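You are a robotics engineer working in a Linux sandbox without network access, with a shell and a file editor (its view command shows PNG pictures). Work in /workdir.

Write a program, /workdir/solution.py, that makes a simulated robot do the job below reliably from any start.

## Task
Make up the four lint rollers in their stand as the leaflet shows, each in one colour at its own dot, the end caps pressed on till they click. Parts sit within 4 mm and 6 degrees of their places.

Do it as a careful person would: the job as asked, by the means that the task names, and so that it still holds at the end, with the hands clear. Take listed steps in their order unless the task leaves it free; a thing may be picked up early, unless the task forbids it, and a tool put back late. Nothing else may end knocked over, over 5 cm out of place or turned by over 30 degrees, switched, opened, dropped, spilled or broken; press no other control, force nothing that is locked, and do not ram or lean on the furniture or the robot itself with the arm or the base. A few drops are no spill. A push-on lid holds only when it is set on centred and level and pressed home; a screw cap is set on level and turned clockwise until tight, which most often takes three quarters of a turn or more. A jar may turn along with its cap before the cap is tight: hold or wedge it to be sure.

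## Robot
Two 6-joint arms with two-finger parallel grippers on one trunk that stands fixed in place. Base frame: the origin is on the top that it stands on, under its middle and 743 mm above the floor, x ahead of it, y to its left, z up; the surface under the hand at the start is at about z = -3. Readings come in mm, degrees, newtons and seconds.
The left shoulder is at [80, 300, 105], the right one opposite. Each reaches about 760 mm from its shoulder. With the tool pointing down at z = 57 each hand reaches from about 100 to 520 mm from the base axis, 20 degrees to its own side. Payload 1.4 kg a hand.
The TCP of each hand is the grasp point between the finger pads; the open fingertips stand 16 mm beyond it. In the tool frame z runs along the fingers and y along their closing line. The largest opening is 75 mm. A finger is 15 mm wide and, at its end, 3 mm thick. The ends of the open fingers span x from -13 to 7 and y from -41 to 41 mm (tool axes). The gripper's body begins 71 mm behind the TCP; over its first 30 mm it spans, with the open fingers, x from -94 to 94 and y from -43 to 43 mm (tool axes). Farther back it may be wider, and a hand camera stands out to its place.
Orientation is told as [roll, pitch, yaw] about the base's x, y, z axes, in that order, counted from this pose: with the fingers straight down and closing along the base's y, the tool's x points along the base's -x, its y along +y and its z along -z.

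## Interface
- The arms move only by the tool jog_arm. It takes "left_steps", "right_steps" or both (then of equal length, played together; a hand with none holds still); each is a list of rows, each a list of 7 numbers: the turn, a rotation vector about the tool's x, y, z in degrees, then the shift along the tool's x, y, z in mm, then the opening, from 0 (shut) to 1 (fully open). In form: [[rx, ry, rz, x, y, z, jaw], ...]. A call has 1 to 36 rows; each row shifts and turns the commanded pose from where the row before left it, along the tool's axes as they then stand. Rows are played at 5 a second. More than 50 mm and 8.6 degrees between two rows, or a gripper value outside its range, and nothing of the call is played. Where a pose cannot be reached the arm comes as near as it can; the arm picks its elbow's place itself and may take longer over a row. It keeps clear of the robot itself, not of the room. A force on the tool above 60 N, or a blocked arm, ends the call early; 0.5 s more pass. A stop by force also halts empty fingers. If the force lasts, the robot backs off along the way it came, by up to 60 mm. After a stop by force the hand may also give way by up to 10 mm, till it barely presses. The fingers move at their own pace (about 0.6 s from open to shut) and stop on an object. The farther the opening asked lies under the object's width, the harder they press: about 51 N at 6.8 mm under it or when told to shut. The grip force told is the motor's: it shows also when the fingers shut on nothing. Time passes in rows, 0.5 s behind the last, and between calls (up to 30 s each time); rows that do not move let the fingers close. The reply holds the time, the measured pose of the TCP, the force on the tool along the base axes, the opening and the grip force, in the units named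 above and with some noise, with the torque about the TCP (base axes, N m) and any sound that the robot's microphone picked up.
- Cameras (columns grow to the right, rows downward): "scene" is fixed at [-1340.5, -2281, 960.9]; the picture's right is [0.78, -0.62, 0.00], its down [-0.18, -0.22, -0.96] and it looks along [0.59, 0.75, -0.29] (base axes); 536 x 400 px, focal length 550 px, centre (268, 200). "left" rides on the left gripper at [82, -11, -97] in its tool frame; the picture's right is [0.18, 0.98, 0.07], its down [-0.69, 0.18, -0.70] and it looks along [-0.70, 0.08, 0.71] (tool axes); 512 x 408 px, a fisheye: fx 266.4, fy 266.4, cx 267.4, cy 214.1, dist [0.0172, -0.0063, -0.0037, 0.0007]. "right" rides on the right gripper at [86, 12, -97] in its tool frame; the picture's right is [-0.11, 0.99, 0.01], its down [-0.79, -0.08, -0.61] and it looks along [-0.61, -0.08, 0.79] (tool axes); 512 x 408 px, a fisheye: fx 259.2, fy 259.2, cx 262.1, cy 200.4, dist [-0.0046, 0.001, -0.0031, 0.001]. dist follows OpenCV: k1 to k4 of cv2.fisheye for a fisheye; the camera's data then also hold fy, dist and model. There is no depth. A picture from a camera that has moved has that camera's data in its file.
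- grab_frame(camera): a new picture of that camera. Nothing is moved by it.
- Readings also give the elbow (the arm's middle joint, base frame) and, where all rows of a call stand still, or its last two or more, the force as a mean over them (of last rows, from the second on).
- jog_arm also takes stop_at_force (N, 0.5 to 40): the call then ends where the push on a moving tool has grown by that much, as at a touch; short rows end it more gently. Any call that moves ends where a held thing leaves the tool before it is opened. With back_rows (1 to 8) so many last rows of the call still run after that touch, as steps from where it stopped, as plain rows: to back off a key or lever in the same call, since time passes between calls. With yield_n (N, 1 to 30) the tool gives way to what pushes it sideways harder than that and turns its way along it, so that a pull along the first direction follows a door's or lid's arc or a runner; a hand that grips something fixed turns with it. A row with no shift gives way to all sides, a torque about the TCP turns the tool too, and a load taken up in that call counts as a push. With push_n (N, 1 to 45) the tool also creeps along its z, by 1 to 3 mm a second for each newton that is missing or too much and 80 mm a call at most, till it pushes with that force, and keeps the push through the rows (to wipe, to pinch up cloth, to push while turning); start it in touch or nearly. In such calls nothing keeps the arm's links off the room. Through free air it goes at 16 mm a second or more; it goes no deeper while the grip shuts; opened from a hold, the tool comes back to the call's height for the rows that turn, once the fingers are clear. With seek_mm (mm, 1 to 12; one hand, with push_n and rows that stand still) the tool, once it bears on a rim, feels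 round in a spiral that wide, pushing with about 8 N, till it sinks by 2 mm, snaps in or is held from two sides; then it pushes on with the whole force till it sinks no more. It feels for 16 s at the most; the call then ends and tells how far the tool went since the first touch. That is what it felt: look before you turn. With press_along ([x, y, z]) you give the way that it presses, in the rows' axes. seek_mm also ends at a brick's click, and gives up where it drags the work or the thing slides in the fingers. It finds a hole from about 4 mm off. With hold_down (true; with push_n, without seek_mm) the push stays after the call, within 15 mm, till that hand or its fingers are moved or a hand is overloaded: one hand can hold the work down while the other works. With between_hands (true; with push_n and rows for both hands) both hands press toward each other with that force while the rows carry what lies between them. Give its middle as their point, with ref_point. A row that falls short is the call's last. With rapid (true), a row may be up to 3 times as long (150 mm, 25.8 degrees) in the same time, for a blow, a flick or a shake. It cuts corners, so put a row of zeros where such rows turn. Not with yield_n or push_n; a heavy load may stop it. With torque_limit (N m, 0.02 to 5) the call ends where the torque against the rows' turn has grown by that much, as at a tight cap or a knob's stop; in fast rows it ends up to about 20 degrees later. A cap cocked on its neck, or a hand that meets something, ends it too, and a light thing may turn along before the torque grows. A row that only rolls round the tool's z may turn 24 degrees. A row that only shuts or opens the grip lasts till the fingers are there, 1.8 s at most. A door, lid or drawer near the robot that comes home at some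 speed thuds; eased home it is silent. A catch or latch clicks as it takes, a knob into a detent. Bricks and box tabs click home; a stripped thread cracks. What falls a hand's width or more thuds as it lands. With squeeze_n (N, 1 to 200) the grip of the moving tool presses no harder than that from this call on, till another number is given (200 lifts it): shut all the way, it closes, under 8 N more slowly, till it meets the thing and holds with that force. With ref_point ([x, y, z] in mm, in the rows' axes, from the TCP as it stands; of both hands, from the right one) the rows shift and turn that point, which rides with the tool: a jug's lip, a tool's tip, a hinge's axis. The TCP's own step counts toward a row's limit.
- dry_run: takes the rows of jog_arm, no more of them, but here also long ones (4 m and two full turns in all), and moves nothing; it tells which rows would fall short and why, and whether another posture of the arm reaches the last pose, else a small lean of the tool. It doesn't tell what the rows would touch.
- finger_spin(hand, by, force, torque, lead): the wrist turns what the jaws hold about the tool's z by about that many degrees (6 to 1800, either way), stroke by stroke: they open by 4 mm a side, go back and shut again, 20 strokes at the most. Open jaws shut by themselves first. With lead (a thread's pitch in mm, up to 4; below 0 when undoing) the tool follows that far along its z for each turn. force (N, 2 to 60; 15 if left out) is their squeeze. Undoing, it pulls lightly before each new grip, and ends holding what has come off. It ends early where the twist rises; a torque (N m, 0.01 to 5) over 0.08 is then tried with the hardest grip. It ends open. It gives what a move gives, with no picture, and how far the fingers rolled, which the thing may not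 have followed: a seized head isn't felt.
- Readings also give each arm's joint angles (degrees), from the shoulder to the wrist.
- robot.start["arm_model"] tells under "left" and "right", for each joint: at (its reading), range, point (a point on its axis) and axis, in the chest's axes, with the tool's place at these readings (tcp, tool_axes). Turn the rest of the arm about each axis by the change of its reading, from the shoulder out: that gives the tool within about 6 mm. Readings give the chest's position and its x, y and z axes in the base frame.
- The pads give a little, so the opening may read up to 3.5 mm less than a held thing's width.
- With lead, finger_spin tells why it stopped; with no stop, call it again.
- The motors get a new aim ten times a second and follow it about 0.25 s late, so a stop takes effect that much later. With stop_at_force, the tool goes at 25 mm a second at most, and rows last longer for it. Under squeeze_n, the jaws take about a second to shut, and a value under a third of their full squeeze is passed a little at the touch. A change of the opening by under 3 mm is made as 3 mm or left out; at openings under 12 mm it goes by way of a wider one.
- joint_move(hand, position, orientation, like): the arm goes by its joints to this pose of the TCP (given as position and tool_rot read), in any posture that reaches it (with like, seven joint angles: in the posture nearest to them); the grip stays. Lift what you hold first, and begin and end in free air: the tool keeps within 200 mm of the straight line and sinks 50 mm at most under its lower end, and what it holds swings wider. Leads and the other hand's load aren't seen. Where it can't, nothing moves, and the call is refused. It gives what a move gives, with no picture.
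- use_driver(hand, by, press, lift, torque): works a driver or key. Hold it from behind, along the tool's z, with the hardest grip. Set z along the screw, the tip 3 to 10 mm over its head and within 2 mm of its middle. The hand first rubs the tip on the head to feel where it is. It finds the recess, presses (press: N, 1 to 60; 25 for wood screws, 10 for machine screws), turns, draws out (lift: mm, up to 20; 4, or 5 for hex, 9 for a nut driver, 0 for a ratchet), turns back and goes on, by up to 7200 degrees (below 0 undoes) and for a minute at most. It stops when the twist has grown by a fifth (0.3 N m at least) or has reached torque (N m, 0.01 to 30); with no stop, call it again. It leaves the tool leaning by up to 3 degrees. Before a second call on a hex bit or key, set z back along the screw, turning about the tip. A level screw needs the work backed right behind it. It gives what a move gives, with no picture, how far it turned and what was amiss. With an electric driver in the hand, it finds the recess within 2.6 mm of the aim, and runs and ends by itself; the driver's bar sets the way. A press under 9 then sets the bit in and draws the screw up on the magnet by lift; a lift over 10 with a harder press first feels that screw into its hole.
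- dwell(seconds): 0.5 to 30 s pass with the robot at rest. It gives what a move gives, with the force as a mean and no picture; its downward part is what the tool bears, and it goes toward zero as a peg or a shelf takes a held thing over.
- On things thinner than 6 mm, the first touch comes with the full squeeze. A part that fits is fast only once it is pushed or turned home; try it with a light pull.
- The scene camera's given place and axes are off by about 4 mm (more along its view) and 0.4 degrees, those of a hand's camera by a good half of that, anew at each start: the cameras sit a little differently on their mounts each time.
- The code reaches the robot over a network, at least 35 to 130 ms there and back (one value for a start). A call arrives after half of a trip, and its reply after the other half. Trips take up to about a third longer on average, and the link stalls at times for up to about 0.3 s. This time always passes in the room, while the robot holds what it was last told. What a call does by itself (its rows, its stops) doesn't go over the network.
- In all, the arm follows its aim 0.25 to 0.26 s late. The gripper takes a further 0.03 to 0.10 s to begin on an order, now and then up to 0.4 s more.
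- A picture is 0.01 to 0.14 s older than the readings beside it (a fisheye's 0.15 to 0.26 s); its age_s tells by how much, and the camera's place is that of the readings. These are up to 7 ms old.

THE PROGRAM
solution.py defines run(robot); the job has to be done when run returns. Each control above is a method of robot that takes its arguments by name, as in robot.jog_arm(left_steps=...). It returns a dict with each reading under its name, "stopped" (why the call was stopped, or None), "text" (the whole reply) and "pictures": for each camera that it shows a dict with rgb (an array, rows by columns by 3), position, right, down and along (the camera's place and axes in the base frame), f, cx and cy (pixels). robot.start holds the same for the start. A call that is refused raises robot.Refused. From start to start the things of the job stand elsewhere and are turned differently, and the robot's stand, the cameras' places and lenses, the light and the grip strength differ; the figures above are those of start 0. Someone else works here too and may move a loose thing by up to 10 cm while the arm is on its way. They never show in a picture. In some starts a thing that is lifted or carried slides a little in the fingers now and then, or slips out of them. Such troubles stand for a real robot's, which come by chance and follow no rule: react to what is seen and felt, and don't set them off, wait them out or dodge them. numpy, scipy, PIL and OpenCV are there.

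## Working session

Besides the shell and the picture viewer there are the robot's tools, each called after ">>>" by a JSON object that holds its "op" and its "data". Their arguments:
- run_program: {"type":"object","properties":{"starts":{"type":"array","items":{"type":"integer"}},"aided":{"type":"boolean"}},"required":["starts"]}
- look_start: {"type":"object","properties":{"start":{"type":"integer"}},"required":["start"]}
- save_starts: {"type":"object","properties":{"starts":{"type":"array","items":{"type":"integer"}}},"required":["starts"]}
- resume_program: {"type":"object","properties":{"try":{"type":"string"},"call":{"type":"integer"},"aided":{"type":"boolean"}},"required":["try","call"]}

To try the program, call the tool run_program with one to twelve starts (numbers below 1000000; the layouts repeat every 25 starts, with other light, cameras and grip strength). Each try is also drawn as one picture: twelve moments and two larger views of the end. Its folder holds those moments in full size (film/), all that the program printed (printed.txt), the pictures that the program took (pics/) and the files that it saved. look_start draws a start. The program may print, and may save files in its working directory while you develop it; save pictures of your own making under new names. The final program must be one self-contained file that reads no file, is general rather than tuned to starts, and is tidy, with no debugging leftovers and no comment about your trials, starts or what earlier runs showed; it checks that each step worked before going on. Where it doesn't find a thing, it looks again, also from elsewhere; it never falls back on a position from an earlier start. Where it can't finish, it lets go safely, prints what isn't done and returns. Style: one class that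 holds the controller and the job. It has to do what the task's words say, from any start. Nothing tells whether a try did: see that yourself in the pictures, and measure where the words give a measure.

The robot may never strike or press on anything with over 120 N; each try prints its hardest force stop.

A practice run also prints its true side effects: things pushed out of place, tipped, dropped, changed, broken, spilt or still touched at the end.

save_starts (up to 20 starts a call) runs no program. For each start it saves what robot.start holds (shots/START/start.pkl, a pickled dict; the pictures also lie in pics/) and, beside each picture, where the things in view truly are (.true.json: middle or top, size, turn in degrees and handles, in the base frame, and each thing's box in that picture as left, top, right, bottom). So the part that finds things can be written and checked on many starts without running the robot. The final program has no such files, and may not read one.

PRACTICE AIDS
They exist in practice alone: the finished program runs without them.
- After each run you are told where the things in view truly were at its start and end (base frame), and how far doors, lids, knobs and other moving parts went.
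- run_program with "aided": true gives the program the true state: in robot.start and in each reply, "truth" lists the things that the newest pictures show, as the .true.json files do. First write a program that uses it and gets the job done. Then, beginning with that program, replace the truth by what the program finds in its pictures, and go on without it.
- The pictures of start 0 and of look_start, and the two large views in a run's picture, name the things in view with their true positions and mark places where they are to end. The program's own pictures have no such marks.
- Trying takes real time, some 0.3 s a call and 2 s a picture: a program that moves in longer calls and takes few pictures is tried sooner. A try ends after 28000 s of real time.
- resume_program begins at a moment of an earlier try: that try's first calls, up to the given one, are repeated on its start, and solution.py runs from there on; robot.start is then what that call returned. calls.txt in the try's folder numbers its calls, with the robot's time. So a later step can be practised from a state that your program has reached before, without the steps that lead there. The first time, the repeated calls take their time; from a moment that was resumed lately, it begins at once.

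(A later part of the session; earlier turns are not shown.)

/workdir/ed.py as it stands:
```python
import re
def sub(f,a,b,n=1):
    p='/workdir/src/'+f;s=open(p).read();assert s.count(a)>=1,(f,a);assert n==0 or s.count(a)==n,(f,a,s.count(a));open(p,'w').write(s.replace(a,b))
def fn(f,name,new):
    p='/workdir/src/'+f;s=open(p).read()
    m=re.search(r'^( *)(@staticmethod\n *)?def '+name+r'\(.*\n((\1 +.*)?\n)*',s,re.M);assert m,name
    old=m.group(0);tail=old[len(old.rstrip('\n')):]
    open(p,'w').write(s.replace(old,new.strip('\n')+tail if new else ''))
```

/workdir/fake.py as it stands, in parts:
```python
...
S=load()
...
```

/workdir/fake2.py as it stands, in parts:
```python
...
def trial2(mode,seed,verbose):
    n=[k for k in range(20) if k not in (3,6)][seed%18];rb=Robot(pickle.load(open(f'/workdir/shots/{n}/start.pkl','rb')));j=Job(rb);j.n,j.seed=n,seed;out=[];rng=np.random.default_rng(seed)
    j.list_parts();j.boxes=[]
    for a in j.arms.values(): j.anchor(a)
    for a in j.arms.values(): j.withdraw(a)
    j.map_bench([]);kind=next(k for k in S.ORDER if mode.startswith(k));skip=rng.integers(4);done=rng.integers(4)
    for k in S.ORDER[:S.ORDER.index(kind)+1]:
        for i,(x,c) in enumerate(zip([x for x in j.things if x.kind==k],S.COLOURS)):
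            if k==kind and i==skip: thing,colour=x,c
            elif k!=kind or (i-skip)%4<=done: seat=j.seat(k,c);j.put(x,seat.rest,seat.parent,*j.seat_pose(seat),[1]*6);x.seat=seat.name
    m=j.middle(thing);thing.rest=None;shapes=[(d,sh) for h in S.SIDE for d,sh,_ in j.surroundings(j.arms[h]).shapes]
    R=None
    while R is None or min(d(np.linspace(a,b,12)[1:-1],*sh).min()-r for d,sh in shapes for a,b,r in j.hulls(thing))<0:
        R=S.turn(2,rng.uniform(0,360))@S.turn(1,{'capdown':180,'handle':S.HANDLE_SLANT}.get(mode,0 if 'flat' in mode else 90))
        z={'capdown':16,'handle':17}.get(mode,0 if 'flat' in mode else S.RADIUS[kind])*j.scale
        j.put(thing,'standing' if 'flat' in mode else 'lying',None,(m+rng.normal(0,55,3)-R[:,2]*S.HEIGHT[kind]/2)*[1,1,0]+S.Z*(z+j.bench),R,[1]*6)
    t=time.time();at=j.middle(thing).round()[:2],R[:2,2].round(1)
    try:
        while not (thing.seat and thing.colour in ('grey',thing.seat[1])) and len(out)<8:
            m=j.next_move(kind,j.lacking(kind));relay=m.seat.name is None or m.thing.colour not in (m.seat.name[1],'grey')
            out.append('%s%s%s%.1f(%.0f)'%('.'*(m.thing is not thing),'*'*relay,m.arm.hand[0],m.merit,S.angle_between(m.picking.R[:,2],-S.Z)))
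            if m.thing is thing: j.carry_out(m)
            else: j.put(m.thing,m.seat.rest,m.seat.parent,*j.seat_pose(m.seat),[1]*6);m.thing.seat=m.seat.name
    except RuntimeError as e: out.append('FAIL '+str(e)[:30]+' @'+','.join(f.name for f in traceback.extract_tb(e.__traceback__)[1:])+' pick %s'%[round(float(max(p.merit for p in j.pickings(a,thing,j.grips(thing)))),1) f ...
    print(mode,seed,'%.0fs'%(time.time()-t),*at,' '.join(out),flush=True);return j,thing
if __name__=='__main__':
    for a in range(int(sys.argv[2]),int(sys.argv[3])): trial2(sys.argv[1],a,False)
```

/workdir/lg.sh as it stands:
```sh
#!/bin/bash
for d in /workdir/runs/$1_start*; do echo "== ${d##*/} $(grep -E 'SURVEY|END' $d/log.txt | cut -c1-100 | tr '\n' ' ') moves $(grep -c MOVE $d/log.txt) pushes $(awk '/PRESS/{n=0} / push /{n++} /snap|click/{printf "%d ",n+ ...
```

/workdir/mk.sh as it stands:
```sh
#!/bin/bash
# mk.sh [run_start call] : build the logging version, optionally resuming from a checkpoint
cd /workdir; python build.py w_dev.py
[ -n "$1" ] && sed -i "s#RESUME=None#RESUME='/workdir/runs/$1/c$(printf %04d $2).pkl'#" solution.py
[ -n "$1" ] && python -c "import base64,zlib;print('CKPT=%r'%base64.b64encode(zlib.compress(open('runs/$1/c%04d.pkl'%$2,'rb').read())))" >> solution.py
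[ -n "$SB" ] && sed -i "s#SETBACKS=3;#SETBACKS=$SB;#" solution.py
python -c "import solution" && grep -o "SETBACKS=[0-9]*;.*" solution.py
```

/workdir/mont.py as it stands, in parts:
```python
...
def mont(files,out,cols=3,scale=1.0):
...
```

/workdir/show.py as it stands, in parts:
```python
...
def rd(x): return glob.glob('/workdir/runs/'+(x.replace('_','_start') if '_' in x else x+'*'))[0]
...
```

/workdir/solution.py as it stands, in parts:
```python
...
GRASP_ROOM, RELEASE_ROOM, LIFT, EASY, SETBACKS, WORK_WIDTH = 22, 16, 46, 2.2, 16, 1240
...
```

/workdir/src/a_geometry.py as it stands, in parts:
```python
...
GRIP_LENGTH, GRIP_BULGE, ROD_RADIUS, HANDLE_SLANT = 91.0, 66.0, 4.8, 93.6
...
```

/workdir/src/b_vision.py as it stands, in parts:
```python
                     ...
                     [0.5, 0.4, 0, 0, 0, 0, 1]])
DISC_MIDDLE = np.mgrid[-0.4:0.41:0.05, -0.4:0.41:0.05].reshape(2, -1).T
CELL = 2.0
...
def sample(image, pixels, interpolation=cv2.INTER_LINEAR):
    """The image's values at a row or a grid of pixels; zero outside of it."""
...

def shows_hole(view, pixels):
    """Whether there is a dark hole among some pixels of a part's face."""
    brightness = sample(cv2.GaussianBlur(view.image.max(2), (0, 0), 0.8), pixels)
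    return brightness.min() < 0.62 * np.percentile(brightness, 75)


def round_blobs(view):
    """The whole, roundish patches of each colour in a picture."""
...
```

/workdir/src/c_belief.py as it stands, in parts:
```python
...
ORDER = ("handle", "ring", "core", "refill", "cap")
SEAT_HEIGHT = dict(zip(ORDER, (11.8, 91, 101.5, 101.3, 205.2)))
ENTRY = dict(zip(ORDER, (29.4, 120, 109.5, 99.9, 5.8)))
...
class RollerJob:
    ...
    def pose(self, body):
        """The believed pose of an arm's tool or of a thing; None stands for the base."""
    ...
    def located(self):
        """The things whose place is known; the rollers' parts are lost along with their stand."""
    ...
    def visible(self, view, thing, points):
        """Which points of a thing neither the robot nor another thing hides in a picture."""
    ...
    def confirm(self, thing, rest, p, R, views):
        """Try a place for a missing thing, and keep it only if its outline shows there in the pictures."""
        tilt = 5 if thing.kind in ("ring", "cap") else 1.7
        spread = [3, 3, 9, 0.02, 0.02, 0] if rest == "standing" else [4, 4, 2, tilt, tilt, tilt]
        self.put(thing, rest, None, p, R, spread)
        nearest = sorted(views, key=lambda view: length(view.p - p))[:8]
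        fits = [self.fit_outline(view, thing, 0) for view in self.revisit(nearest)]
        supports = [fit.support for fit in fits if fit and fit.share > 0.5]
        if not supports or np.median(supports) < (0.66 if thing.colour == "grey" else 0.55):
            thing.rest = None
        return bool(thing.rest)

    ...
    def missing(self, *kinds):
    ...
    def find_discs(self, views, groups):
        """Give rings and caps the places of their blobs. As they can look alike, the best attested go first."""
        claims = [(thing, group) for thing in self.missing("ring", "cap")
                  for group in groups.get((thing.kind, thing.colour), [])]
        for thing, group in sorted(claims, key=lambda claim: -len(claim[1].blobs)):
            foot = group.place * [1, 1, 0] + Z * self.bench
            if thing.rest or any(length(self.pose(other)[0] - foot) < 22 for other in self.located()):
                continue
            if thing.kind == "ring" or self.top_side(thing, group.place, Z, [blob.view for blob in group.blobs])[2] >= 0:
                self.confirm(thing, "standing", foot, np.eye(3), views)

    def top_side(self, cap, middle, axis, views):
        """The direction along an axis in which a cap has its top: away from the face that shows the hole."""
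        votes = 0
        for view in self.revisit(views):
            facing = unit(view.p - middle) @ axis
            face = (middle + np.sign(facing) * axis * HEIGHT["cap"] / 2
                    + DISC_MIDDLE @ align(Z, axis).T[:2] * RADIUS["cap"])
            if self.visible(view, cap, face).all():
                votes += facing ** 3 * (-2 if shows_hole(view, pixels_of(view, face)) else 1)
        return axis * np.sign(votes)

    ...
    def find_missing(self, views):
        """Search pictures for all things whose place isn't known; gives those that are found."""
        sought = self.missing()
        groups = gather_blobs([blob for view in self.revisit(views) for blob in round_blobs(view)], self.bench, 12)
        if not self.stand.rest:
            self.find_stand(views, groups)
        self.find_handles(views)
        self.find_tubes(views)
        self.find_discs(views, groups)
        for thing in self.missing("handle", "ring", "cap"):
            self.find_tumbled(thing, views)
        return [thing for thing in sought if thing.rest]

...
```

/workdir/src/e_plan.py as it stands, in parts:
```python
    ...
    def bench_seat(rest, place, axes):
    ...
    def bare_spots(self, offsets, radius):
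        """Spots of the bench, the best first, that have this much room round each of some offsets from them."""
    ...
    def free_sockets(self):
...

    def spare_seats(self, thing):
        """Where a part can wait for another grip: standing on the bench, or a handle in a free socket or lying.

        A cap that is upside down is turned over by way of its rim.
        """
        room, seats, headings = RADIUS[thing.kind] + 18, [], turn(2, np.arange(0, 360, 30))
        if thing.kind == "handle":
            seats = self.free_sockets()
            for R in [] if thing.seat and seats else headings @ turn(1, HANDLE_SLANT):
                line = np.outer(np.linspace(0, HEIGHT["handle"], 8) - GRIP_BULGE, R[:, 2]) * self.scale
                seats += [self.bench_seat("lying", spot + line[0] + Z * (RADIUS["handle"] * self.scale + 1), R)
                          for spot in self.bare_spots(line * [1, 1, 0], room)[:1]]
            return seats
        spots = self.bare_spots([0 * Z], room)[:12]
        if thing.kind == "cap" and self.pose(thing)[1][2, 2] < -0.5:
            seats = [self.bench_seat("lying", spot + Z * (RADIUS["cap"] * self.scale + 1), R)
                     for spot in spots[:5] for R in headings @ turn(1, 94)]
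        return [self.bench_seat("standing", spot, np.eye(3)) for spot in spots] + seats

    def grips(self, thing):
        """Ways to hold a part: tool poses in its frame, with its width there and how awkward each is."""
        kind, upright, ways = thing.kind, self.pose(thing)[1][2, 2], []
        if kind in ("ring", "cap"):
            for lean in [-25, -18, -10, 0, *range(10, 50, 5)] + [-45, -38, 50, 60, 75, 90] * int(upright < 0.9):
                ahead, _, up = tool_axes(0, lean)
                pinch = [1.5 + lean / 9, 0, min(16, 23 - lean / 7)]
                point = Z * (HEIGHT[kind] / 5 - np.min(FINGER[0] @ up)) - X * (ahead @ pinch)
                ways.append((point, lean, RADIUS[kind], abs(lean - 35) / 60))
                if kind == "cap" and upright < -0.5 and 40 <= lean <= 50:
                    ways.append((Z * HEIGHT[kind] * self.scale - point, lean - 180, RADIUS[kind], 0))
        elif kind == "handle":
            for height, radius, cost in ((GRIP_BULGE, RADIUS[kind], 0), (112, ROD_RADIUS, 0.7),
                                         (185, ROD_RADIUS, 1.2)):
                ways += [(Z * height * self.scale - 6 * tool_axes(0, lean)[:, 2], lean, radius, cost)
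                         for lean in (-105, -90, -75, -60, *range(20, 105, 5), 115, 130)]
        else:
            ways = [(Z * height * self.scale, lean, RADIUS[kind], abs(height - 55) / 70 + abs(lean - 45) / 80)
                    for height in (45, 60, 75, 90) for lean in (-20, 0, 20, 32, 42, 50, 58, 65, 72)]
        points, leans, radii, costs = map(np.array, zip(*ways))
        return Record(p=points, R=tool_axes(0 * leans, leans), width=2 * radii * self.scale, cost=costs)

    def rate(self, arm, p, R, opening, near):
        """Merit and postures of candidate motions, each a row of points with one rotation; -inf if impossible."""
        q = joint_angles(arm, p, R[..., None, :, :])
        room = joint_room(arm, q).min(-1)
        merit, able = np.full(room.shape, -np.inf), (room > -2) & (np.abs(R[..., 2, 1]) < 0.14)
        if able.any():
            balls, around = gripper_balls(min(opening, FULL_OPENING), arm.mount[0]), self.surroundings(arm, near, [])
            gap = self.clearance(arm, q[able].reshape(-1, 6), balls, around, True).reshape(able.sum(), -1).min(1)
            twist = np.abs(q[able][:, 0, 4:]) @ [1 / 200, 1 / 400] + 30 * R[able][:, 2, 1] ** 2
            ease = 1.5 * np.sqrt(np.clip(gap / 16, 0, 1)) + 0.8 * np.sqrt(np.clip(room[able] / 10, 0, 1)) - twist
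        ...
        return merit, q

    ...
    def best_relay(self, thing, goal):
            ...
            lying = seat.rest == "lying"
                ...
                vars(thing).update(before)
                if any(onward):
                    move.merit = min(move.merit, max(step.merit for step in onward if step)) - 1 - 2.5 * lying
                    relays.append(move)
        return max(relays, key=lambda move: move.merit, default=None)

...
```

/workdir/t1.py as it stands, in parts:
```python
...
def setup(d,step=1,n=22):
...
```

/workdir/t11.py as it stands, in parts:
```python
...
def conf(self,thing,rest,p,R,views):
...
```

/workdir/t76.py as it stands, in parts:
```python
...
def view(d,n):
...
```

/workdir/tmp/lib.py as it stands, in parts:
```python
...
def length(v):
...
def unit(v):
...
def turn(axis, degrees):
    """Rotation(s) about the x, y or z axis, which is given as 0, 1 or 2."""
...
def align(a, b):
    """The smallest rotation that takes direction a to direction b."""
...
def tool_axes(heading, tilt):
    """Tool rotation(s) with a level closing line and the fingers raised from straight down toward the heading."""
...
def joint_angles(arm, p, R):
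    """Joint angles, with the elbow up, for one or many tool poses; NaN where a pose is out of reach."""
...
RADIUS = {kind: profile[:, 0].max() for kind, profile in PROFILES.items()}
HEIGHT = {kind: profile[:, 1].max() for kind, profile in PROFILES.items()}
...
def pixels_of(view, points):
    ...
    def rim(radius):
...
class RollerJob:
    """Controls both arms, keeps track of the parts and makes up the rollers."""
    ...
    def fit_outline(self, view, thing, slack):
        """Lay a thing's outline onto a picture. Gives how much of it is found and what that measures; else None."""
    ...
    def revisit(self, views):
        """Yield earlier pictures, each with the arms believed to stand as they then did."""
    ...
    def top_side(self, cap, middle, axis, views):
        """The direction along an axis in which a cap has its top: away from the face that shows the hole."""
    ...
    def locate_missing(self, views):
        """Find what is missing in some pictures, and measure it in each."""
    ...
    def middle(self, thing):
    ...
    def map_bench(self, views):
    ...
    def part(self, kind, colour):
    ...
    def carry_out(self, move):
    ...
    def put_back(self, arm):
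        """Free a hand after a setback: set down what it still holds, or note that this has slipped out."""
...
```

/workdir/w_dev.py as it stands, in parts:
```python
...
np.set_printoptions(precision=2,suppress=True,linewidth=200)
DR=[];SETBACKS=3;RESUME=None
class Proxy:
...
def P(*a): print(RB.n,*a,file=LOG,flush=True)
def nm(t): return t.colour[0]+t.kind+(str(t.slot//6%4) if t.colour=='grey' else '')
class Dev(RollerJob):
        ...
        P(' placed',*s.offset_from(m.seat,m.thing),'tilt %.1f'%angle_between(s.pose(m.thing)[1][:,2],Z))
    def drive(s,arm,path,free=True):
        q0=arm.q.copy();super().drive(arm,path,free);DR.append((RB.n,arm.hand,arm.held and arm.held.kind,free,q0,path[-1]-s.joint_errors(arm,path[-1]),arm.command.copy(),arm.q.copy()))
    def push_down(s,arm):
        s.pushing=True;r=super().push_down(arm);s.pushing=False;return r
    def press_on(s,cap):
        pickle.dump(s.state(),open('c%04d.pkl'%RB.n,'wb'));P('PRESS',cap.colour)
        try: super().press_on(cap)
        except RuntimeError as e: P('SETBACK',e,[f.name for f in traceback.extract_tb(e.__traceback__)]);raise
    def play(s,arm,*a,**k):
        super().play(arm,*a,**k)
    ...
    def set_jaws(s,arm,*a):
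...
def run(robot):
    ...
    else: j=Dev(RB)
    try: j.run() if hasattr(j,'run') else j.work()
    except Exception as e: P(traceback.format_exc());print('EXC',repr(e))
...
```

```bash
cd /workdir && cat > e1.py <<'E'
from ed import *
sub('e_plan.py','''        spots = self.bare_spots([0 * Z], room)[:12]
        if thing.kind == "cap" and self.pose(thing)[1][2, 2] < -0.5:
            seats = [self.bench_seat("lying", spot + Z * (RADIUS["cap"] * self.scale + 1), R)
                     for spot in spots[:5] for R in headings @ turn(1, 94)]
''','''        spots, upright = self.bare_spots([0 * Z], room)[:12], self.pose(thing)[1][2, 2]
        if thing.kind in DISCS and upright < 0.9:
            seats = [self.bench_seat("lying", spot + Z * (RADIUS[thing.kind] * self.scale + 1), R)
                     for spot in spots[:5] for R in headings @ turn(1, 94)]
            seats += [self.bench_seat("lying", spot + Z * HEIGHT[thing.kind] * self.scale, turn(1, 180))
                      for spot in spots[:5]]
''')
sub('e_plan.py','''        A cap that is upside down is turned over by way of its rim.
''','''        A disc that has tumbled may also wait upside down or on its rim, by way of which a cap is turned over.
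''')
sub('e_plan.py','''                if kind == "cap" and upright < -0.5 and 40 <= lean <= 50:
                    ways.append((Z * HEIGHT[kind] * self.scale - point, lean - 180, RADIUS[kind], 0))
''','''                if upright < -0.5 and -25 <= lean <= 50:
                    ways.append((Z * HEIGHT[kind] * self.scale - point, lean - 180, RADIUS[kind], 0))
            ways += [(Z * HEIGHT[kind] / 2 - 10 * tool_axes(0, lean)[:, 2], lean, RADIUS[kind], 1)
                     for lean in (-120, -105, -90, -75, -60, 105, 120, 135) if abs(upright) < 0.9]
''')
sub('e_plan.py','''        if kind in ("ring", "cap"):''','''        if kind in DISCS:''')
sub('c_belief.py','''thing.kind in ("ring", "cap")''','thing.kind in DISCS')
sub('c_belief.py','''self.missing("ring", "cap")''','self.missing(*DISCS)')
sub('c_belief.py','''self.missing("handle", "ring", "cap")''','self.missing("handle", *DISCS)')
sub('c_belief.py','''SEAT_HEIGHT = ''','''DISCS = ("ring", "cap")\nSEAT_HEIGHT = ''')
sub('e_plan.py','''                if any(onward):
                    move.merit = min(move.merit, max(step.merit for step in onward if step)) - 1 - 2.5 * lying
                    relays.append(move)
''','''                if any(onward) or thing.rest == "lying":
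                    then = max((step.merit for step in onward if step), default=move.merit - 12)
                    move.merit = min(move.merit, then) - 1 - 2.5 * lying
                    relays.append(move)
''')
E
python e1.py; export OMP_NUM_THREADS=1; (timeout 280 python fake2.py capdown 0 14;timeout 280 python fake2.py core 0 30) > tmp/o1 2>&1 & (timeout 280 python fake2.py caprim 0 20;timeout 280 python fake2.py handle 0 30) > tmp/o2 2>&1; wait; cat tmp/o1 tmp/o2 | cut -d' ' -f1 | uniq -c; cat tmp/o1 tmp/o2 | grep -E 'FAIL|[lr]-[3-9]|[lr]-1[0-9]'
```

```text
     14 capdown
     30 core
     20 caprim
     30 handle
capdown 3 10s [184. 326.] [0. 0.] .l3.5(40) .r4.3(35) .l4.6(35) *r-3.7(130) FAIL the hand does not get to the b @carry_out,pick_up,pick_up pick [2.3, -2.0]
capdown 5 28s [ 180. -237.] [ 0. -0.] *l-1.9(130) FAIL the left arm finds no free way @carry_out,pick_up,pick_up,travel pick [1.5, 2.0]
core 1 2s [168. 169.] [ 1.  -0.3] .l4.2(42) .*r4.1(15) FAIL neither arm can bring the grey @next_move pick [-inf, -inf]
core 7 2s [323. 223.] [ 0.7 -0.7] .r4.3(50) .*l4.2(50) FAIL neither arm can bring the grey @next_move pick [-inf, -inf]
core 11 10s [406. 111.] [-0.2  1. ] .r4.0(50) .l4.3(42) .l4.3(42) .*l4.3(32) .*r4.3(50) .*l4.2(25) FAIL neither arm can bring the grey @next_move pick [-inf, -inf]
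core 12 5s [593. 154.] [ 0.9 -0.3] .l4.2(42) .r4.2(50) .*l4.3(32) .*l4.4(50) .*l4.4(25) FAIL neither arm can bring the grey @next_move pick [-inf, -inf]
core 15 1s [682. 302.] [0.6 0.8] .l3.9(42) .*l4.2(15) FAIL neither arm can bring the grey @next_move pick [-inf, -inf]
core 19 5s [345. 180.] [ 0.9 -0.4] .l4.0(50) .r3.4(50) .*r4.1(42) .*l4.3(42) .*l4.2(42) FAIL neither arm can bring the grey @next_move pick [-inf, -inf]
core 24 5s [383. 120.] [-0.8  0.6] .r4.1(42) .r4.1(50) .*l3.6(42) .*l4.3(42) .*l4.2(30) FAIL neither arm can bring the grey @next_move pick [-inf, -inf]
core 25 8s [135. -71.] [1. 0.] .l4.1(42) .r4.1(50) .r3.6(42) FAIL neither arm can bring the grey @next_move pick [-inf, -inf]
caprim 11 0s [394. 233.] [-1.  0.] l2.3(60) FAIL the hand does not get to the r @carry_out,pick_up,pick_up pick [1.3, -inf]
caprim 19 2s [121.  29.] [ 0.9 -0.4] .r4.6(35) .l4.6(35) FAIL neither arm can bring the gree @next_move pick [-inf, -inf]
handle 5 8s [ 404. -521.] [ 1.  -0.2] r-5.7(95)
handle 27 3s [ 142. -287.] [-0.3 -1. ] .r3.6(75) .*r4.0(35) FAIL neither arm can bring the red  @next_move pick [-inf, -inf]
```

```bash
cd /workdir && cat > e1.py <<'E'
from ed import *
fn('e_plan.py','spare_seats','''
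    def spare_seats(self, thing):
        """Where a part can wait for another grip: a handle in a free socket, any other part standing on the bench.

        What isn't upright may also be laid on its side, by way of which a cap is turned over, or upside down.
        """
        kind, upright = thing.kind, self.pose(thing)[1][2, 2]
        room, height = RADIUS[kind] + 18, HEIGHT[kind] * self.scale
        spots = [] if kind == "handle" else self.bare_spots([0 * Z], room)[:12]
        seats = [self.bench_seat("standing", spot, np.eye(3)) for spot in spots]
        seats += self.free_sockets() if kind == "handle" else []
        for R in turn(2, np.arange(0, 360, 30)) @ turn(1, LYING_SLANT) if upright < 0.9 or not seats else []:
            line = np.outer(np.linspace(0, height, 8) - min(GRIP_BULGE * self.scale, height), R[:, 2])
            seats += [self.bench_seat("lying", spot + line[0] + Z * (RADIUS[kind] * self.scale + 1), R)
                      for spot in self.bare_spots(line * [1, 1, 0], room)[:1 if kind == "handle" else 4]]
        return seats + [self.bench_seat("lying", spot + Z * height, turn(1, 180)) for spot in spots if upright < -0.5]
''')
sub('a_geometry.py','HANDLE_SLANT','LYING_SLANT')
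sub('e_plan.py','''            ways = [(Z * height * self.scale, lean, RADIUS[kind], abs(height - 55) / 70 + abs(lean - 45) / 80)
                    for height in (45, 60, 75, 90) for lean in (-20, 0, 20, 32, 42, 50, 58, 65, 72)]
''','''            leans = [-20, 0, 20, 32, 42, 50, 58, 65, 72] + [-80, -65, -52, -42, 81, 90] * int(upright < 0.9)
            ways = [(Z * height * self.scale, lean, RADIUS[kind], abs(height - 55) / 70 + abs(lean - 45) / 80)
                    for height in (45, 60, 75, 90) for lean in leans]
''')
E
python e1.py; python - <<'E'
s=open('fake2.py').read()
s=s.replace("if m.thing is thing: j.carry_out(m)","""if m.thing is thing:
                try: j.carry_out(m)
                except RuntimeError as e:
                    out.append('!'+str(e)[4:22]);j.attempt[0].failures.append(j.attempt[1])
                    if m.arm.held: j.put_back(m.arm)""").replace("len(out)<8:","len(out)<12:").replace("    print(mode,seed","    if not thing.seat: out.append('UNDONE')\n    print(mode,seed")
open('fake2.py','w').write(s)
E
export OMP_NUM_THREADS=1; (timeout 280 python fake2.py capdown 0 14;timeout 280 python fake2.py core 0 30) > tmp/o1 2>&1 & (timeout 280 python fake2.py caprim 0 20;timeout 280 python fake2.py refill 30 60) > tmp/o2 2>&1; wait; cat tmp/o1 tmp/o2 | cut -d' ' -f1 | uniq -c; cat tmp/o1 tmp/o2 | grep -E 'UNDONE|!|[lr]-[3-9]|[lr]-1[0-9]'
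```

```text
      1 Traceback
      6 
      1 AttributeError:
      1 Traceback
      6 
      1 AttributeError:
      1 Traceback
      6 
      1 AttributeError:
      1 Traceback
      6 
      1 AttributeError:
```

```bash
cd /workdir && sed -i 's/HANDLE_SLANT/LYING_SLANT/' fake2.py; export OMP_NUM_THREADS=1; (timeout 280 python fake2.py capdown 0 14;timeout 280 python fake2.py core 0 30) > tmp/o1 2>&1 & (timeout 280 python fake2.py caprim 0 20;timeout 280 python fake2.py refill 30 60) > tmp/o2 2>&1; wait; cat tmp/o1 tmp/o2 | cut -d' ' -f1 | uniq -c; cat tmp/o1 tmp/o2 | grep -E 'UNDONE|!|[lr]-[3-9]|[lr]-1[0-9]|Error'
```

```text
     11 capdown
     24 core
     20 caprim
     19 refill
capdown 3 39s [184. 326.] [0. 0.] .l3.5(40) .r4.3(35) .l4.6(35) *r-3.6(130) !hand does not get  *r-4.7(130) !hand does not get  *r-5.7(130) !hand does not get  *r-6.2(130) l3.0(75)
capdown 5 69s [ 180. -237.] [ 0. -0.] *l-1.9(130) !left arm finds no  *l-2.9(135) !hand does not get  *l-4.6(130) l3.7(75)
core 15 5s [682. 302.] [0.6 0.8] .l3.9(42) .*l4.2(15) FAIL neither arm can bring the grey @next_move pick [-inf, -inf] UNDONE
caprim 11 7s [394. 233.] [-1.  0.] l2.3(60) !hand does not get  .r4.3(35) .l4.6(35) .l4.6(35) l2.0(45)
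caprim 19 2s [121.  29.] [ 0.9 -0.4] .r4.6(35) .l4.6(35) FAIL neither arm can bring the gree @next_move pick [-inf, -inf] UNDONE
refill 44 10s [587. 183.] [-0.1  1. ] .l3.9(50) .r4.1(50) .l4.1(42) .*l4.6(35) FAIL neither arm can bring the grey @next_move pick [-inf, -inf] UNDONE
```

```bash
cd /workdir && cat > e1.py <<'E'
from ed import *
sub('e_plan.py','(np.abs(R[..., 2, 1]) < 0.14)','(np.abs(R[..., 2, 1]) < 0.35)')
E
python e1.py; cat > t80.py <<'E'
import fake2
from fake2 import *
old=S.RollerJob.settle
def settle(s,arm,p,R,*a):
    r=old(s,arm,p,R,*a)
    if not r: print('err',s.pose(arm)[0]-p,'goal',S.joint_angles(arm,p,R),'q',arm.q,'cmd',arm.command,'lag',arm.lag[:,0])
    return r
S.RollerJob.settle=settle
trial2('caprim',11,0);trial2('refill',44,0);trial2('capdown',3,0)
E
OMP_NUM_THREADS=1 timeout 400 python t80.py
```

```text
err [ 5.49 -1.12  4.72] goal [-13.25   2.71  38.29  20.4   -6.3  -11.38] q [-13.36   2.52  37.1   19.93  -6.42 -11.31] cmd [-13.36   2.52  37.09  19.94  -6.41 -11.32] lag [0.22 0.05 0.09 0.25 0.24 0.21]
caprim 11 9s [394. 233.] [-1.  0.] l2.3(60) !hand does not get  .r4.3(35) .l4.6(35) .l4.6(35) l2.0(45)
refill 44 55s [587. 183.] [-0.1  1. ] .l3.9(50) .r4.1(50) .l4.1(42) l2.0(58)
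err [  0.13  -1.08 -15.24] goal [ 72.45  55.91 -33.87  24.09 -27.52 -24.73] q [ 72.35  56.97 -34.42  23.51 -27.44 -24.77] cmd [ 72.35  56.97 -34.42  23.51 -27.44 -24.76] lag [0.2  0.11 0.03 0.28 0.18 0.21]
err [  1.45  -3.74 -17.39] goal [ 72.45  55.91 -33.87  24.09 -27.52 -24.73] q [ 72.14  56.97 -34.21  23.96 -27.5  -24.74] cmd [ 72.14  56.97 -34.2   23.95 -27.5  -24.74] lag [0.16 0.11 0.02 0.28 0.13 0.15]
err [  1.54  -2.35 -16.44] goal [ 72.45  55.91 -33.87  24.09 -27.52 -24.73] q [ 72.16  56.97 -34.21  23.54 -27.53 -24.73] cmd [ 72.16  56.97 -34.21  23.55 -27.53 -24.73] lag [0.14 0.11 0.02 0.27 0.09 0.12]
capdown 3 43s [184. 326.] [0. 0.] .l3.5(40) .r4.3(35) .l4.6(35) *r-3.6(130) !hand does not get  *r-4.7(130) !hand does not get  *r-5.7(130) !hand does not get  *r-6.2(130) l3.0(75)
```

```bash
cd /workdir && cat t45.py | head -30; python - <<'E'
s=open('w_dev.py').read()
s=s.replace("DR=[];SETBACKS=3;RESUME=None","DR=[];SETBACKS=3;RESUME=None;DROP=0;DROPPED=set();DRNG=np.random.default_rng()")
s=s.replace("""    def drive(s,arm,path,free=True):
""","""    def drive(s,arm,path,free=True):
        t=arm.held
        if DROP and t and free and len(path)>=5 and t.slot not in DROPPED:
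            if s.pose(arm)[0][2]>170 or DRNG.random()<0.5:
                DROPPED.add(t.slot)
                if DRNG.random()<DROP*dict(handle=.35,ring=.5,core=.35,refill=.35,cap=.9)[t.kind]:
                    k=DRNG.integers(1,min(len(path)-2,8));super().drive(arm,path[:k],False);P('DROP',nm(t),s.pose(arm)[0].round())
                    arm.jaw=min(arm.width+14,75);super().drive(arm,path[k:k+3],False);s.set_jaws(arm,0)
""")
s=s.replace("""    def push_down(""","""    def locate_missing(s,views):
        m=s.missing();super().locate_missing(views)
        if len(m)<8: P('FOUND',*[(nm(t),t.rest,*([(s.middle(t)-Z*s.bench).round(),t.R[:,2]] if t.rest else [])) for t in m])
    def stir(s,*a): P(' STIR');super().stir(*a)
    def push_down(""")
s=s.replace("    try: j.run() if","    global DRNG;DRNG=np.random.default_rng(int(abs(robot.start['left_position'][0]+robot.start['right_position'][2])*10))\n    try: j.run() if")
open('w_dev.py','w').write(s)
s=open('mk.sh').read()
s=s.replace('python -c "import solution"','[ -n "$DROP" ] && sed -i "s#;DROP=0;#;DROP=$DROP;#" solution.py\npython -c "import solution"')
open('mk.sh','w').write(s)
s=open('lg.sh').read().replace("'SETB|!!|Error'","'SETB|!!|Error|DROP|FOUND'").replace("grep -v 'heard: snap$'","grep -v -E 'heard: snap$|has slipped out|heard: thud'").replace("""sed "s/'carry_out', //g;""","""sed "s/array//g; s/'carry_out', //g;""")
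open('lg.sh','w').write(s)
E
```

```text
from t1 import *
from show import rd
from fake import layout
import os
if os.environ.get('W'): S.ARM_SPREAD[:6]=[1.5,0.4,0.4,2.2,2,2.5]
for a in sys.argv[1:]:
    d=rd(a);n=int(a.split('_')[1]);T=layout(n%25);L,j,views=setup(d);j.map_bench(views)
    A=[];B=[];N=[]
    for t in T:
        k=t['name'].split()[-1];c=np.array(t['centre'])
        xs=[j.pose(x)[0]+j.pose(x)[1][:,2]*S.HEIGHT.get(k,0)*j.scale/2 for x in j.located() if x.kind==k and (x.colour in t['name'] or x.colour not in S.COLOURS)]
        if xs: x=min(xs,key=lambda x:S.length((x-c)[:2]));A.append(c[0]+1j*c[1]);B.append(x[0]+1j*x[1]);N.append(t['name'])
    A,B=np.array(A),np.array(B);ok=abs(A-B)<45
    for k in range(3): m,b=np.linalg.lstsq(np.c_[A,np.ones(len(A))][ok],B[ok],rcond=None)[0];e=B-m*A-b;ok=abs(e)<max(3*np.median(abs(e)),3)
    print(a,'rot %.1f scale %.3f res %.1f'%(np.angle(m,deg=True),abs(m),np.std(e[ok])),[(n,np.round(x)) for n,x,k in zip(N,e,ok) if not k],'missing',[(x.kind,x.colour) for x in j.things if not x.rest])
```

```bash
cd /workdir && export OMP_NUM_THREADS=1; timeout 560 python t45.py 028_1 028_14 028_15 028_16 028_17 028_9 024_0 024_2 > tmp/o1 2>&1 & timeout 560 python t45.py 024_4 026_5 026_7 026_8 026_10 026_11 026_12 026_13 > tmp/o2 2>&1; wait; cat tmp/o1 tmp/o2 | cut -c1-220; DROP=1 SB=40 ./mk.sh
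```

```text
028_1 rot -0.7 scale 0.999 res 0.6 [] missing []
028_14 rot -2.1 scale 1.000 res 0.6 [] missing []
028_15 rot -1.1 scale 0.995 res 0.6 [] missing []
028_16 rot 0.3 scale 0.998 res 1.1 [('roller core', np.complex128(3-1j))] missing []
028_17 rot 1.4 scale 0.996 res 0.7 [('green guard ring', np.complex128(180-459j))] missing []
028_9 rot -2.6 scale 0.999 res 0.6 [] missing [('ring', 'green')]
024_0 rot 1.5 scale 0.998 res 0.6 [('roller core', np.complex128(-2-5j))] missing []
024_2 rot -0.3 scale 0.998 res 0.6 [] missing []
024_4 rot 0.6 scale 0.997 res 0.5 [] missing []
026_5 rot 1.2 scale 0.998 res 0.8 [('green guard ring', np.complex128(16-384j))] missing []
026_7 rot -0.7 scale 1.000 res 0.5 [('roller core', np.complex128(-14+69j))] missing [('core', 'grey')]
026_8 rot 0.4 scale 0.999 res 0.8 [] missing []
026_10 rot 0.2 scale 1.000 res 0.6 [('roller core', np.complex128(126-101j))] missing [('core', 'grey')]
026_11 rot 1.7 scale 0.998 res 0.6 [] missing []
026_12 rot 1.2 scale 1.002 res 0.7 [('blue guard ring', np.complex128(354-262j))] missing []
026_13 rot -0.6 scale 0.996 res 0.7 [('roller core', np.complex128(1-11j))] missing []
SETBACKS=40;RESUME=None;DROP=1;DROPPED=set();DRNG=np.random.default_rng()
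```

```bash
cd /workdir && cat > t81.py <<'E'
from t1 import *
from show import rd
from mont import mont
ims=[]
for a,c in (('028_17','green'),('026_5','green'),('026_12','blue')):
    L,j,views=setup(rd(a));conf=j.confirm
    def confirm(th,rest,p,R,vs):
        r=conf(th,rest,p,R,vs)
        if th.colour==c and th.kind=='ring':
            keep=th.rest;th.rest=rest;fs=[(v,f) for v in j.revisit(sorted(vs,key=lambda v:S.length(v.p-p))[:8]) for f in [j.fit_outline(v,th,0)] if f and f.share>.5]
            print(a,'try',rest,p.round(),R[:,2],r,[round(float(f.support),2) for v,f in fs]);th.rest=keep
            for v,f in fs[:2]*r: ims.append(cv2.resize(cv2.getRectSubPix(np.clip(v.image[...,::-1],0,255).astype(np.uint8),(90,90),tuple(S.pixels_of(v,p))),(270,270),interpolation=cv2.INTER_CUBIC)[::-1,::-1].copy())
        return r
    j.confirm=confirm;j.map_bench(views)
mont(ims,'tmp/a.png',3,1)
E
OMP_NUM_THREADS=1 timeout 500 python t81.py
```

```text
028_17 try standing [468. -37.  -4.] [0. 0. 1.] True [0.64, 0.59, 0.56, 0.51, 0.58]
026_5 try standing [ 500. -121.   -5.] [0. 0. 1.] True [0.6, 0.53, 0.56, 0.6, 0.49, 0.58, 0.57]
026_12 try standing [ 479. -259.   -4.] [0. 0. 1.] True [0.58, 0.69, 0.54, 0.55, 0.58, 0.6, 0.5, 0.55]
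```

View /workdir/tmp/a.png

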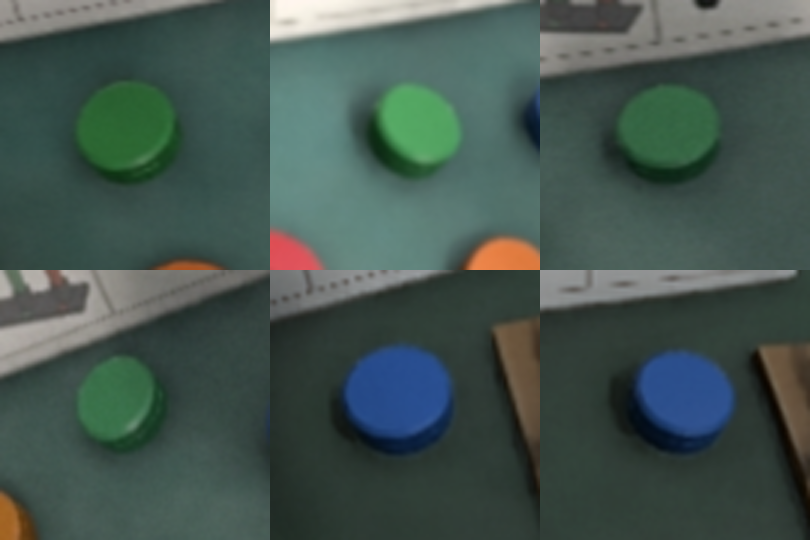

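```bash
cd /workdir && cat > t81.py <<'E'
from t1 import *
from show import rd
for a,c in (('028_17','green'),('026_5','green'),('026_12','blue')):
    L,j,views=setup(rd(a));conf=j.confirm;fd=j.find_discs
    def confirm(th,rest,p,R,vs):
        r=conf(th,rest,p,R,vs)
        if th.colour==c and th.kind!='handle': print(a,th.kind,'try',rest,p.round(),R[:,2],r)
        return r
    def find(vs,g):
        for k in S.DISCS: print(k,[(len(x.blobs),x.place.round(),j.top_side(j.part('cap',c),x.place,S.Z,[b.view for b in x.blobs])[2]) for x in g.get((k,c),[])])
        fd(vs,g)
    j.confirm=confirm;j.find_discs=find;j.map_bench(views)
E
OMP_NUM_THREADS=1 timeout 500 python t81.py | sed 's/array//g;s/np.float64//g'; grep -c look runs/028_start17/log.txt;  head -8 runs/028_start17/log.txt | cut -c1-150; grep "MOVE.*gring" runs/028_start17/log.txt runs/026_start5/log.txt | cut -c1-180
```

```text
ring [(5, ([289., 420.,   1.]), (-1.0)), (7, ([468., -37.,   1.]), (1.0))]
cap [(5, ([465., -37.,   4.]), (1.0))]
028_17 ring try standing [468. -37.  -4.] [0. 0. 1.] True
028_17 cap try lying [288. 418.  12.] [-0.11 -0.08 -0.99] True
ring [(5, ([482., 264.,  -0.]), (-1.0)), (7, ([ 500., -121.,   -0.]), (1.0))]
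cap [(5, ([ 496., -119.,    2.]), (1.0)), (2, ([480., 261.,   2.]), (1.0))]
026_5 ring try standing [ 500. -121.   -5.] [0. 0. 1.] True
026_5 cap try standing [480. 261.  -5.] [0. 0. 1.] True
ring [(5, ([124.,   4.,   1.]), (-1.0)), (7, ([ 479., -259.,    1.]), (1.0))]
cap [(3, ([ 476., -258.,    4.]), (1.0))]
026_12 ring try standing [ 479. -259.   -4.] [0. 0. 1.] True
026_12 cap try lying [ 473. -257.   -1.] [ 0.19 -0.04  0.98] False
026_12 cap try lying [122.   5.  11.] [-0. -0. -1.] True
239
80 SURVEY bench -4.1 scale 0.910 missing []
80 MOVE t=85 real=128 ohandle right ('handle', 'orange') merit 3.6 lean 85 h 102 slide 0 [ 238. -294.   19.] [ 69.  16.  45. -56.  -0.   1.]
84   look right seen 7 missed
85    glide [ 340.1 -279.7   39.9] err [0.4 0.3 1. ] F [1.3, 0.7, 2.6]
87   look right seen 7 missed
88    glide [ 338.9 -279.9   25.9] err [ 1.1  0.6 -0.3] F [0.3, 0.5, 2.0]
89    glide [ 338.9 -279.9   25.9] err [0.7 0.9 0. ] F [1.0, 0.5, 0.1]
90  jaws [ 0 35] 8.2 35.0
runs/028_start17/log.txt:298 MOVE t=391 real=526 gring left ('ring', 'green') merit 3.5 lean 30 h 19 slide 30 [287. 422.  -4.] [-49.  -1.  15.  49.  13.  19.]
runs/026_start5/log.txt:406 MOVE t=495 real=517 gring left [ 410. -120.    0.] merit 2.5 lean 25 h 19 slide 0 [485. 263.  -6.] [-49.  54. -38.  50.   8.  17.]
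runs/026_start5/log.txt:433 MOVE t=536 real=553 gring right ('ring', 'green') merit 3.5 lean 45 h 18 slide 10 [ 411. -119.   -6.] [ 44. -32.  47.  34.  19.  20.]
```

```bash
cd /workdir && cat > e1.py <<'E'
from ed import *
fn('b_vision.py','shows_hole','''
def shows_hole(view, pixels):
    """Whether a grid of pixels on a part's face has a dark spot that is enclosed on all sides."""
    brightness = sample(cv2.GaussianBlur(view.image.max(2), (0, 0), 0.8), pixels)
    sides = [np.rot90(np.maximum.accumulate(np.rot90(brightness, k)), -k) for k in range(4)]
    return (brightness < 0.7 * np.min(sides, 0)).any()
''')
sub('b_vision.py','DISC_MIDDLE = np.mgrid[-0.4:0.41:0.05, -0.4:0.41:0.05].reshape(2, -1).T','DISC_MIDDLE = np.mgrid[-0.55:0.56:0.05, -0.55:0.56:0.05].T')
sub('c_belief.py','self.visible(view, cap, face).all()','self.visible(view, disc, face[::5, ::5].reshape(-1, 3)).all()')
sub('c_belief.py','def top_side(self, cap,','def top_side(self, disc,')
sub('c_belief.py','"""The direction along an axis in which a cap has its top: away from the face that shows the hole."""','"""The direction along a disc\'s axis that leads away from the face with the hole; zero if none is seen."""')
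sub('c_belief.py','''axis * HEIGHT["cap"] / 2
                    + DISC_MIDDLE @ align(Z, axis).T[:2] * RADIUS["cap"])''','''axis * HEIGHT[disc.kind] / 2
                    + DISC_MIDDLE @ align(Z, axis).T[:2] * RADIUS[disc.kind])''')
sub('c_belief.py','''            if thing.kind == "ring" or self.top_side(thing, group.place, Z, [blob.view for blob in group.blobs])[2] >= 0:
''','''            top = self.top_side(thing, group.place, Z, [blob.view for blob in group.blobs])
            if top[2] != (1 if thing.kind == "ring" else -1):
''')
E
python e1.py; cat > t81.py <<'E'
from t1 import *
from show import rd
for a in sys.argv[1:]:
    L,j,views=setup(rd(a));j.map_bench(views);wrong=[0,0];n=[0,0];sup=[]
    for t in j.located():
        if t.kind in S.DISCS:
            k=t.kind=='cap';sup.append((round(float(np.median([f.support for v in j.revisit(sorted(views,key=lambda v:S.length(v.p-t.p))[:8]) for f in [j.fit_outline(v,t,0)] if f and f.share>.5])),2),t.colour+t.kind,t.rest[0]))
            for v in j.revisit(views):
                for b in vars(v).setdefault('b',None) or vars(v).update(b=S.round_blobs(v)) or v.b:
                    if b.colour==t.colour and S.length(S.pixels_of(v,j.middle(t))-b.centre)<5 and S.unit(t.p-v.p)[2]<-.42: n[k]+=1;wrong[k]+=int(b.holed==k)
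    print(a,'wrong',wrong,'of',n,sorted(sup)[:2],'missing',[(x.kind,x.colour) for x in j.things if not x.rest],flush=True)
E
export OMP_NUM_THREADS=1; timeout 560 python t81.py 028_1 028_14 028_15 028_16 028_17 028_9 024_0 024_2 > tmp/o1 2>&1 & timeout 560 python t81.py 024_4 026_5 026_7 026_8 026_10 026_11 026_12 026_13 > tmp/o2 2>&1; wait; cat tmp/o1 tmp/o2 | cut -c1-220
```

```text
028_1 wrong [0, 0] of [44, 45] [(0.78, 'bluering', 's'), (0.86, 'redring', 's')] missing []
028_14 wrong [0, 0] of [29, 34] [(0.77, 'orangering', 's'), (0.81, 'redring', 's')] missing []
028_15 wrong [1, 0] of [39, 43] [(0.78, 'bluering', 's'), (0.79, 'greenring', 's')] missing []
028_16 wrong [0, 0] of [28, 38] [(0.73, 'greenring', 's'), (0.77, 'orangering', 's')] missing []
028_17 wrong [2, 0] of [34, 47] [(0.73, 'orangering', 's'), (0.75, 'bluering', 's')] missing []
028_9 wrong [3, 0] of [18, 44] [(0.75, 'bluering', 's'), (0.83, 'orangering', 's')] missing [('ring', 'green')]
024_0 wrong [0, 0] of [39, 46] [(0.78, 'bluering', 's'), (0.8, 'orangering', 's')] missing []
024_2 wrong [0, 0] of [42, 36] [(0.69, 'orangering', 's'), (0.75, 'bluering', 's')] missing []
024_4 wrong [0, 0] of [35, 43] [(0.72, 'orangering', 's'), (0.74, 'bluering', 's')] missing []
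026_5 wrong [2, 0] of [38, 44] [(0.78, 'orangering', 's'), (0.79, 'bluering', 's')] missing []
026_7 wrong [1, 0] of [45, 45] [(0.77, 'bluering', 's'), (0.84, 'greenring', 's')] missing [('core', 'grey')]
026_8 wrong [1, 0] of [42, 38] [(0.79, 'orangering', 's'), (0.8, 'redring', 's')] missing []
026_10 wrong [0, 0] of [31, 42] [(0.72, 'orangering', 's'), (0.84, 'greenring', 's')] missing [('core', 'grey')]
026_11 wrong [0, 0] of [30, 34] [(0.71, 'bluering', 's'), (0.73, 'greenring', 's')] missing []
026_12 wrong [0, 0] of [36, 33] [(0.8, 'bluering', 's'), (0.81, 'greenring', 's')] missing []
026_13 wrong [0, 0] of [42, 49] [(0.82, 'orangering', 's'), (0.85, 'bluering', 's')] missing []
```

```bash
cd /workdir && cat > e1.py <<'E'
from ed import *
sub('c_belief.py','(0.66 if thing.colour == "grey" else 0.55)','(0.55 if thing.kind == "handle" else 0.65)')
E
python e1.py; DROP=1 SB=40 ./mk.sh; OMP_NUM_THREADS=1 timeout 400 python fake.py 18 19
```

```text
SETBACKS=40;RESUME=None;DROP=1;DROPPED=set();DRNG=np.random.default_rng()
18 70s 720 3662 | *r2.4 *r2.1 l3.7 l4.0 r3.9 r2.8 | r2.5 r2.8 r3.1 l3.6 | l3.1 l3.9 r4.2 r3.5 | l3.3 l4.0 l4.2 l4.5 | l4.0 r4.5 l4.6 *l3.0 r4.0
19 91s 713 3650 | *r2.0 *r2.0 l3.4 l4.0 r2.8 r2.7 | r2.3 l3.1 l3.5 *l2.5 r3.5 | r3.1 l3.8 l4.3 l4.3 | r2.9 l3.7 l3.8 r4.0 | r4.0 l4.4 l4.6 l4.6
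```

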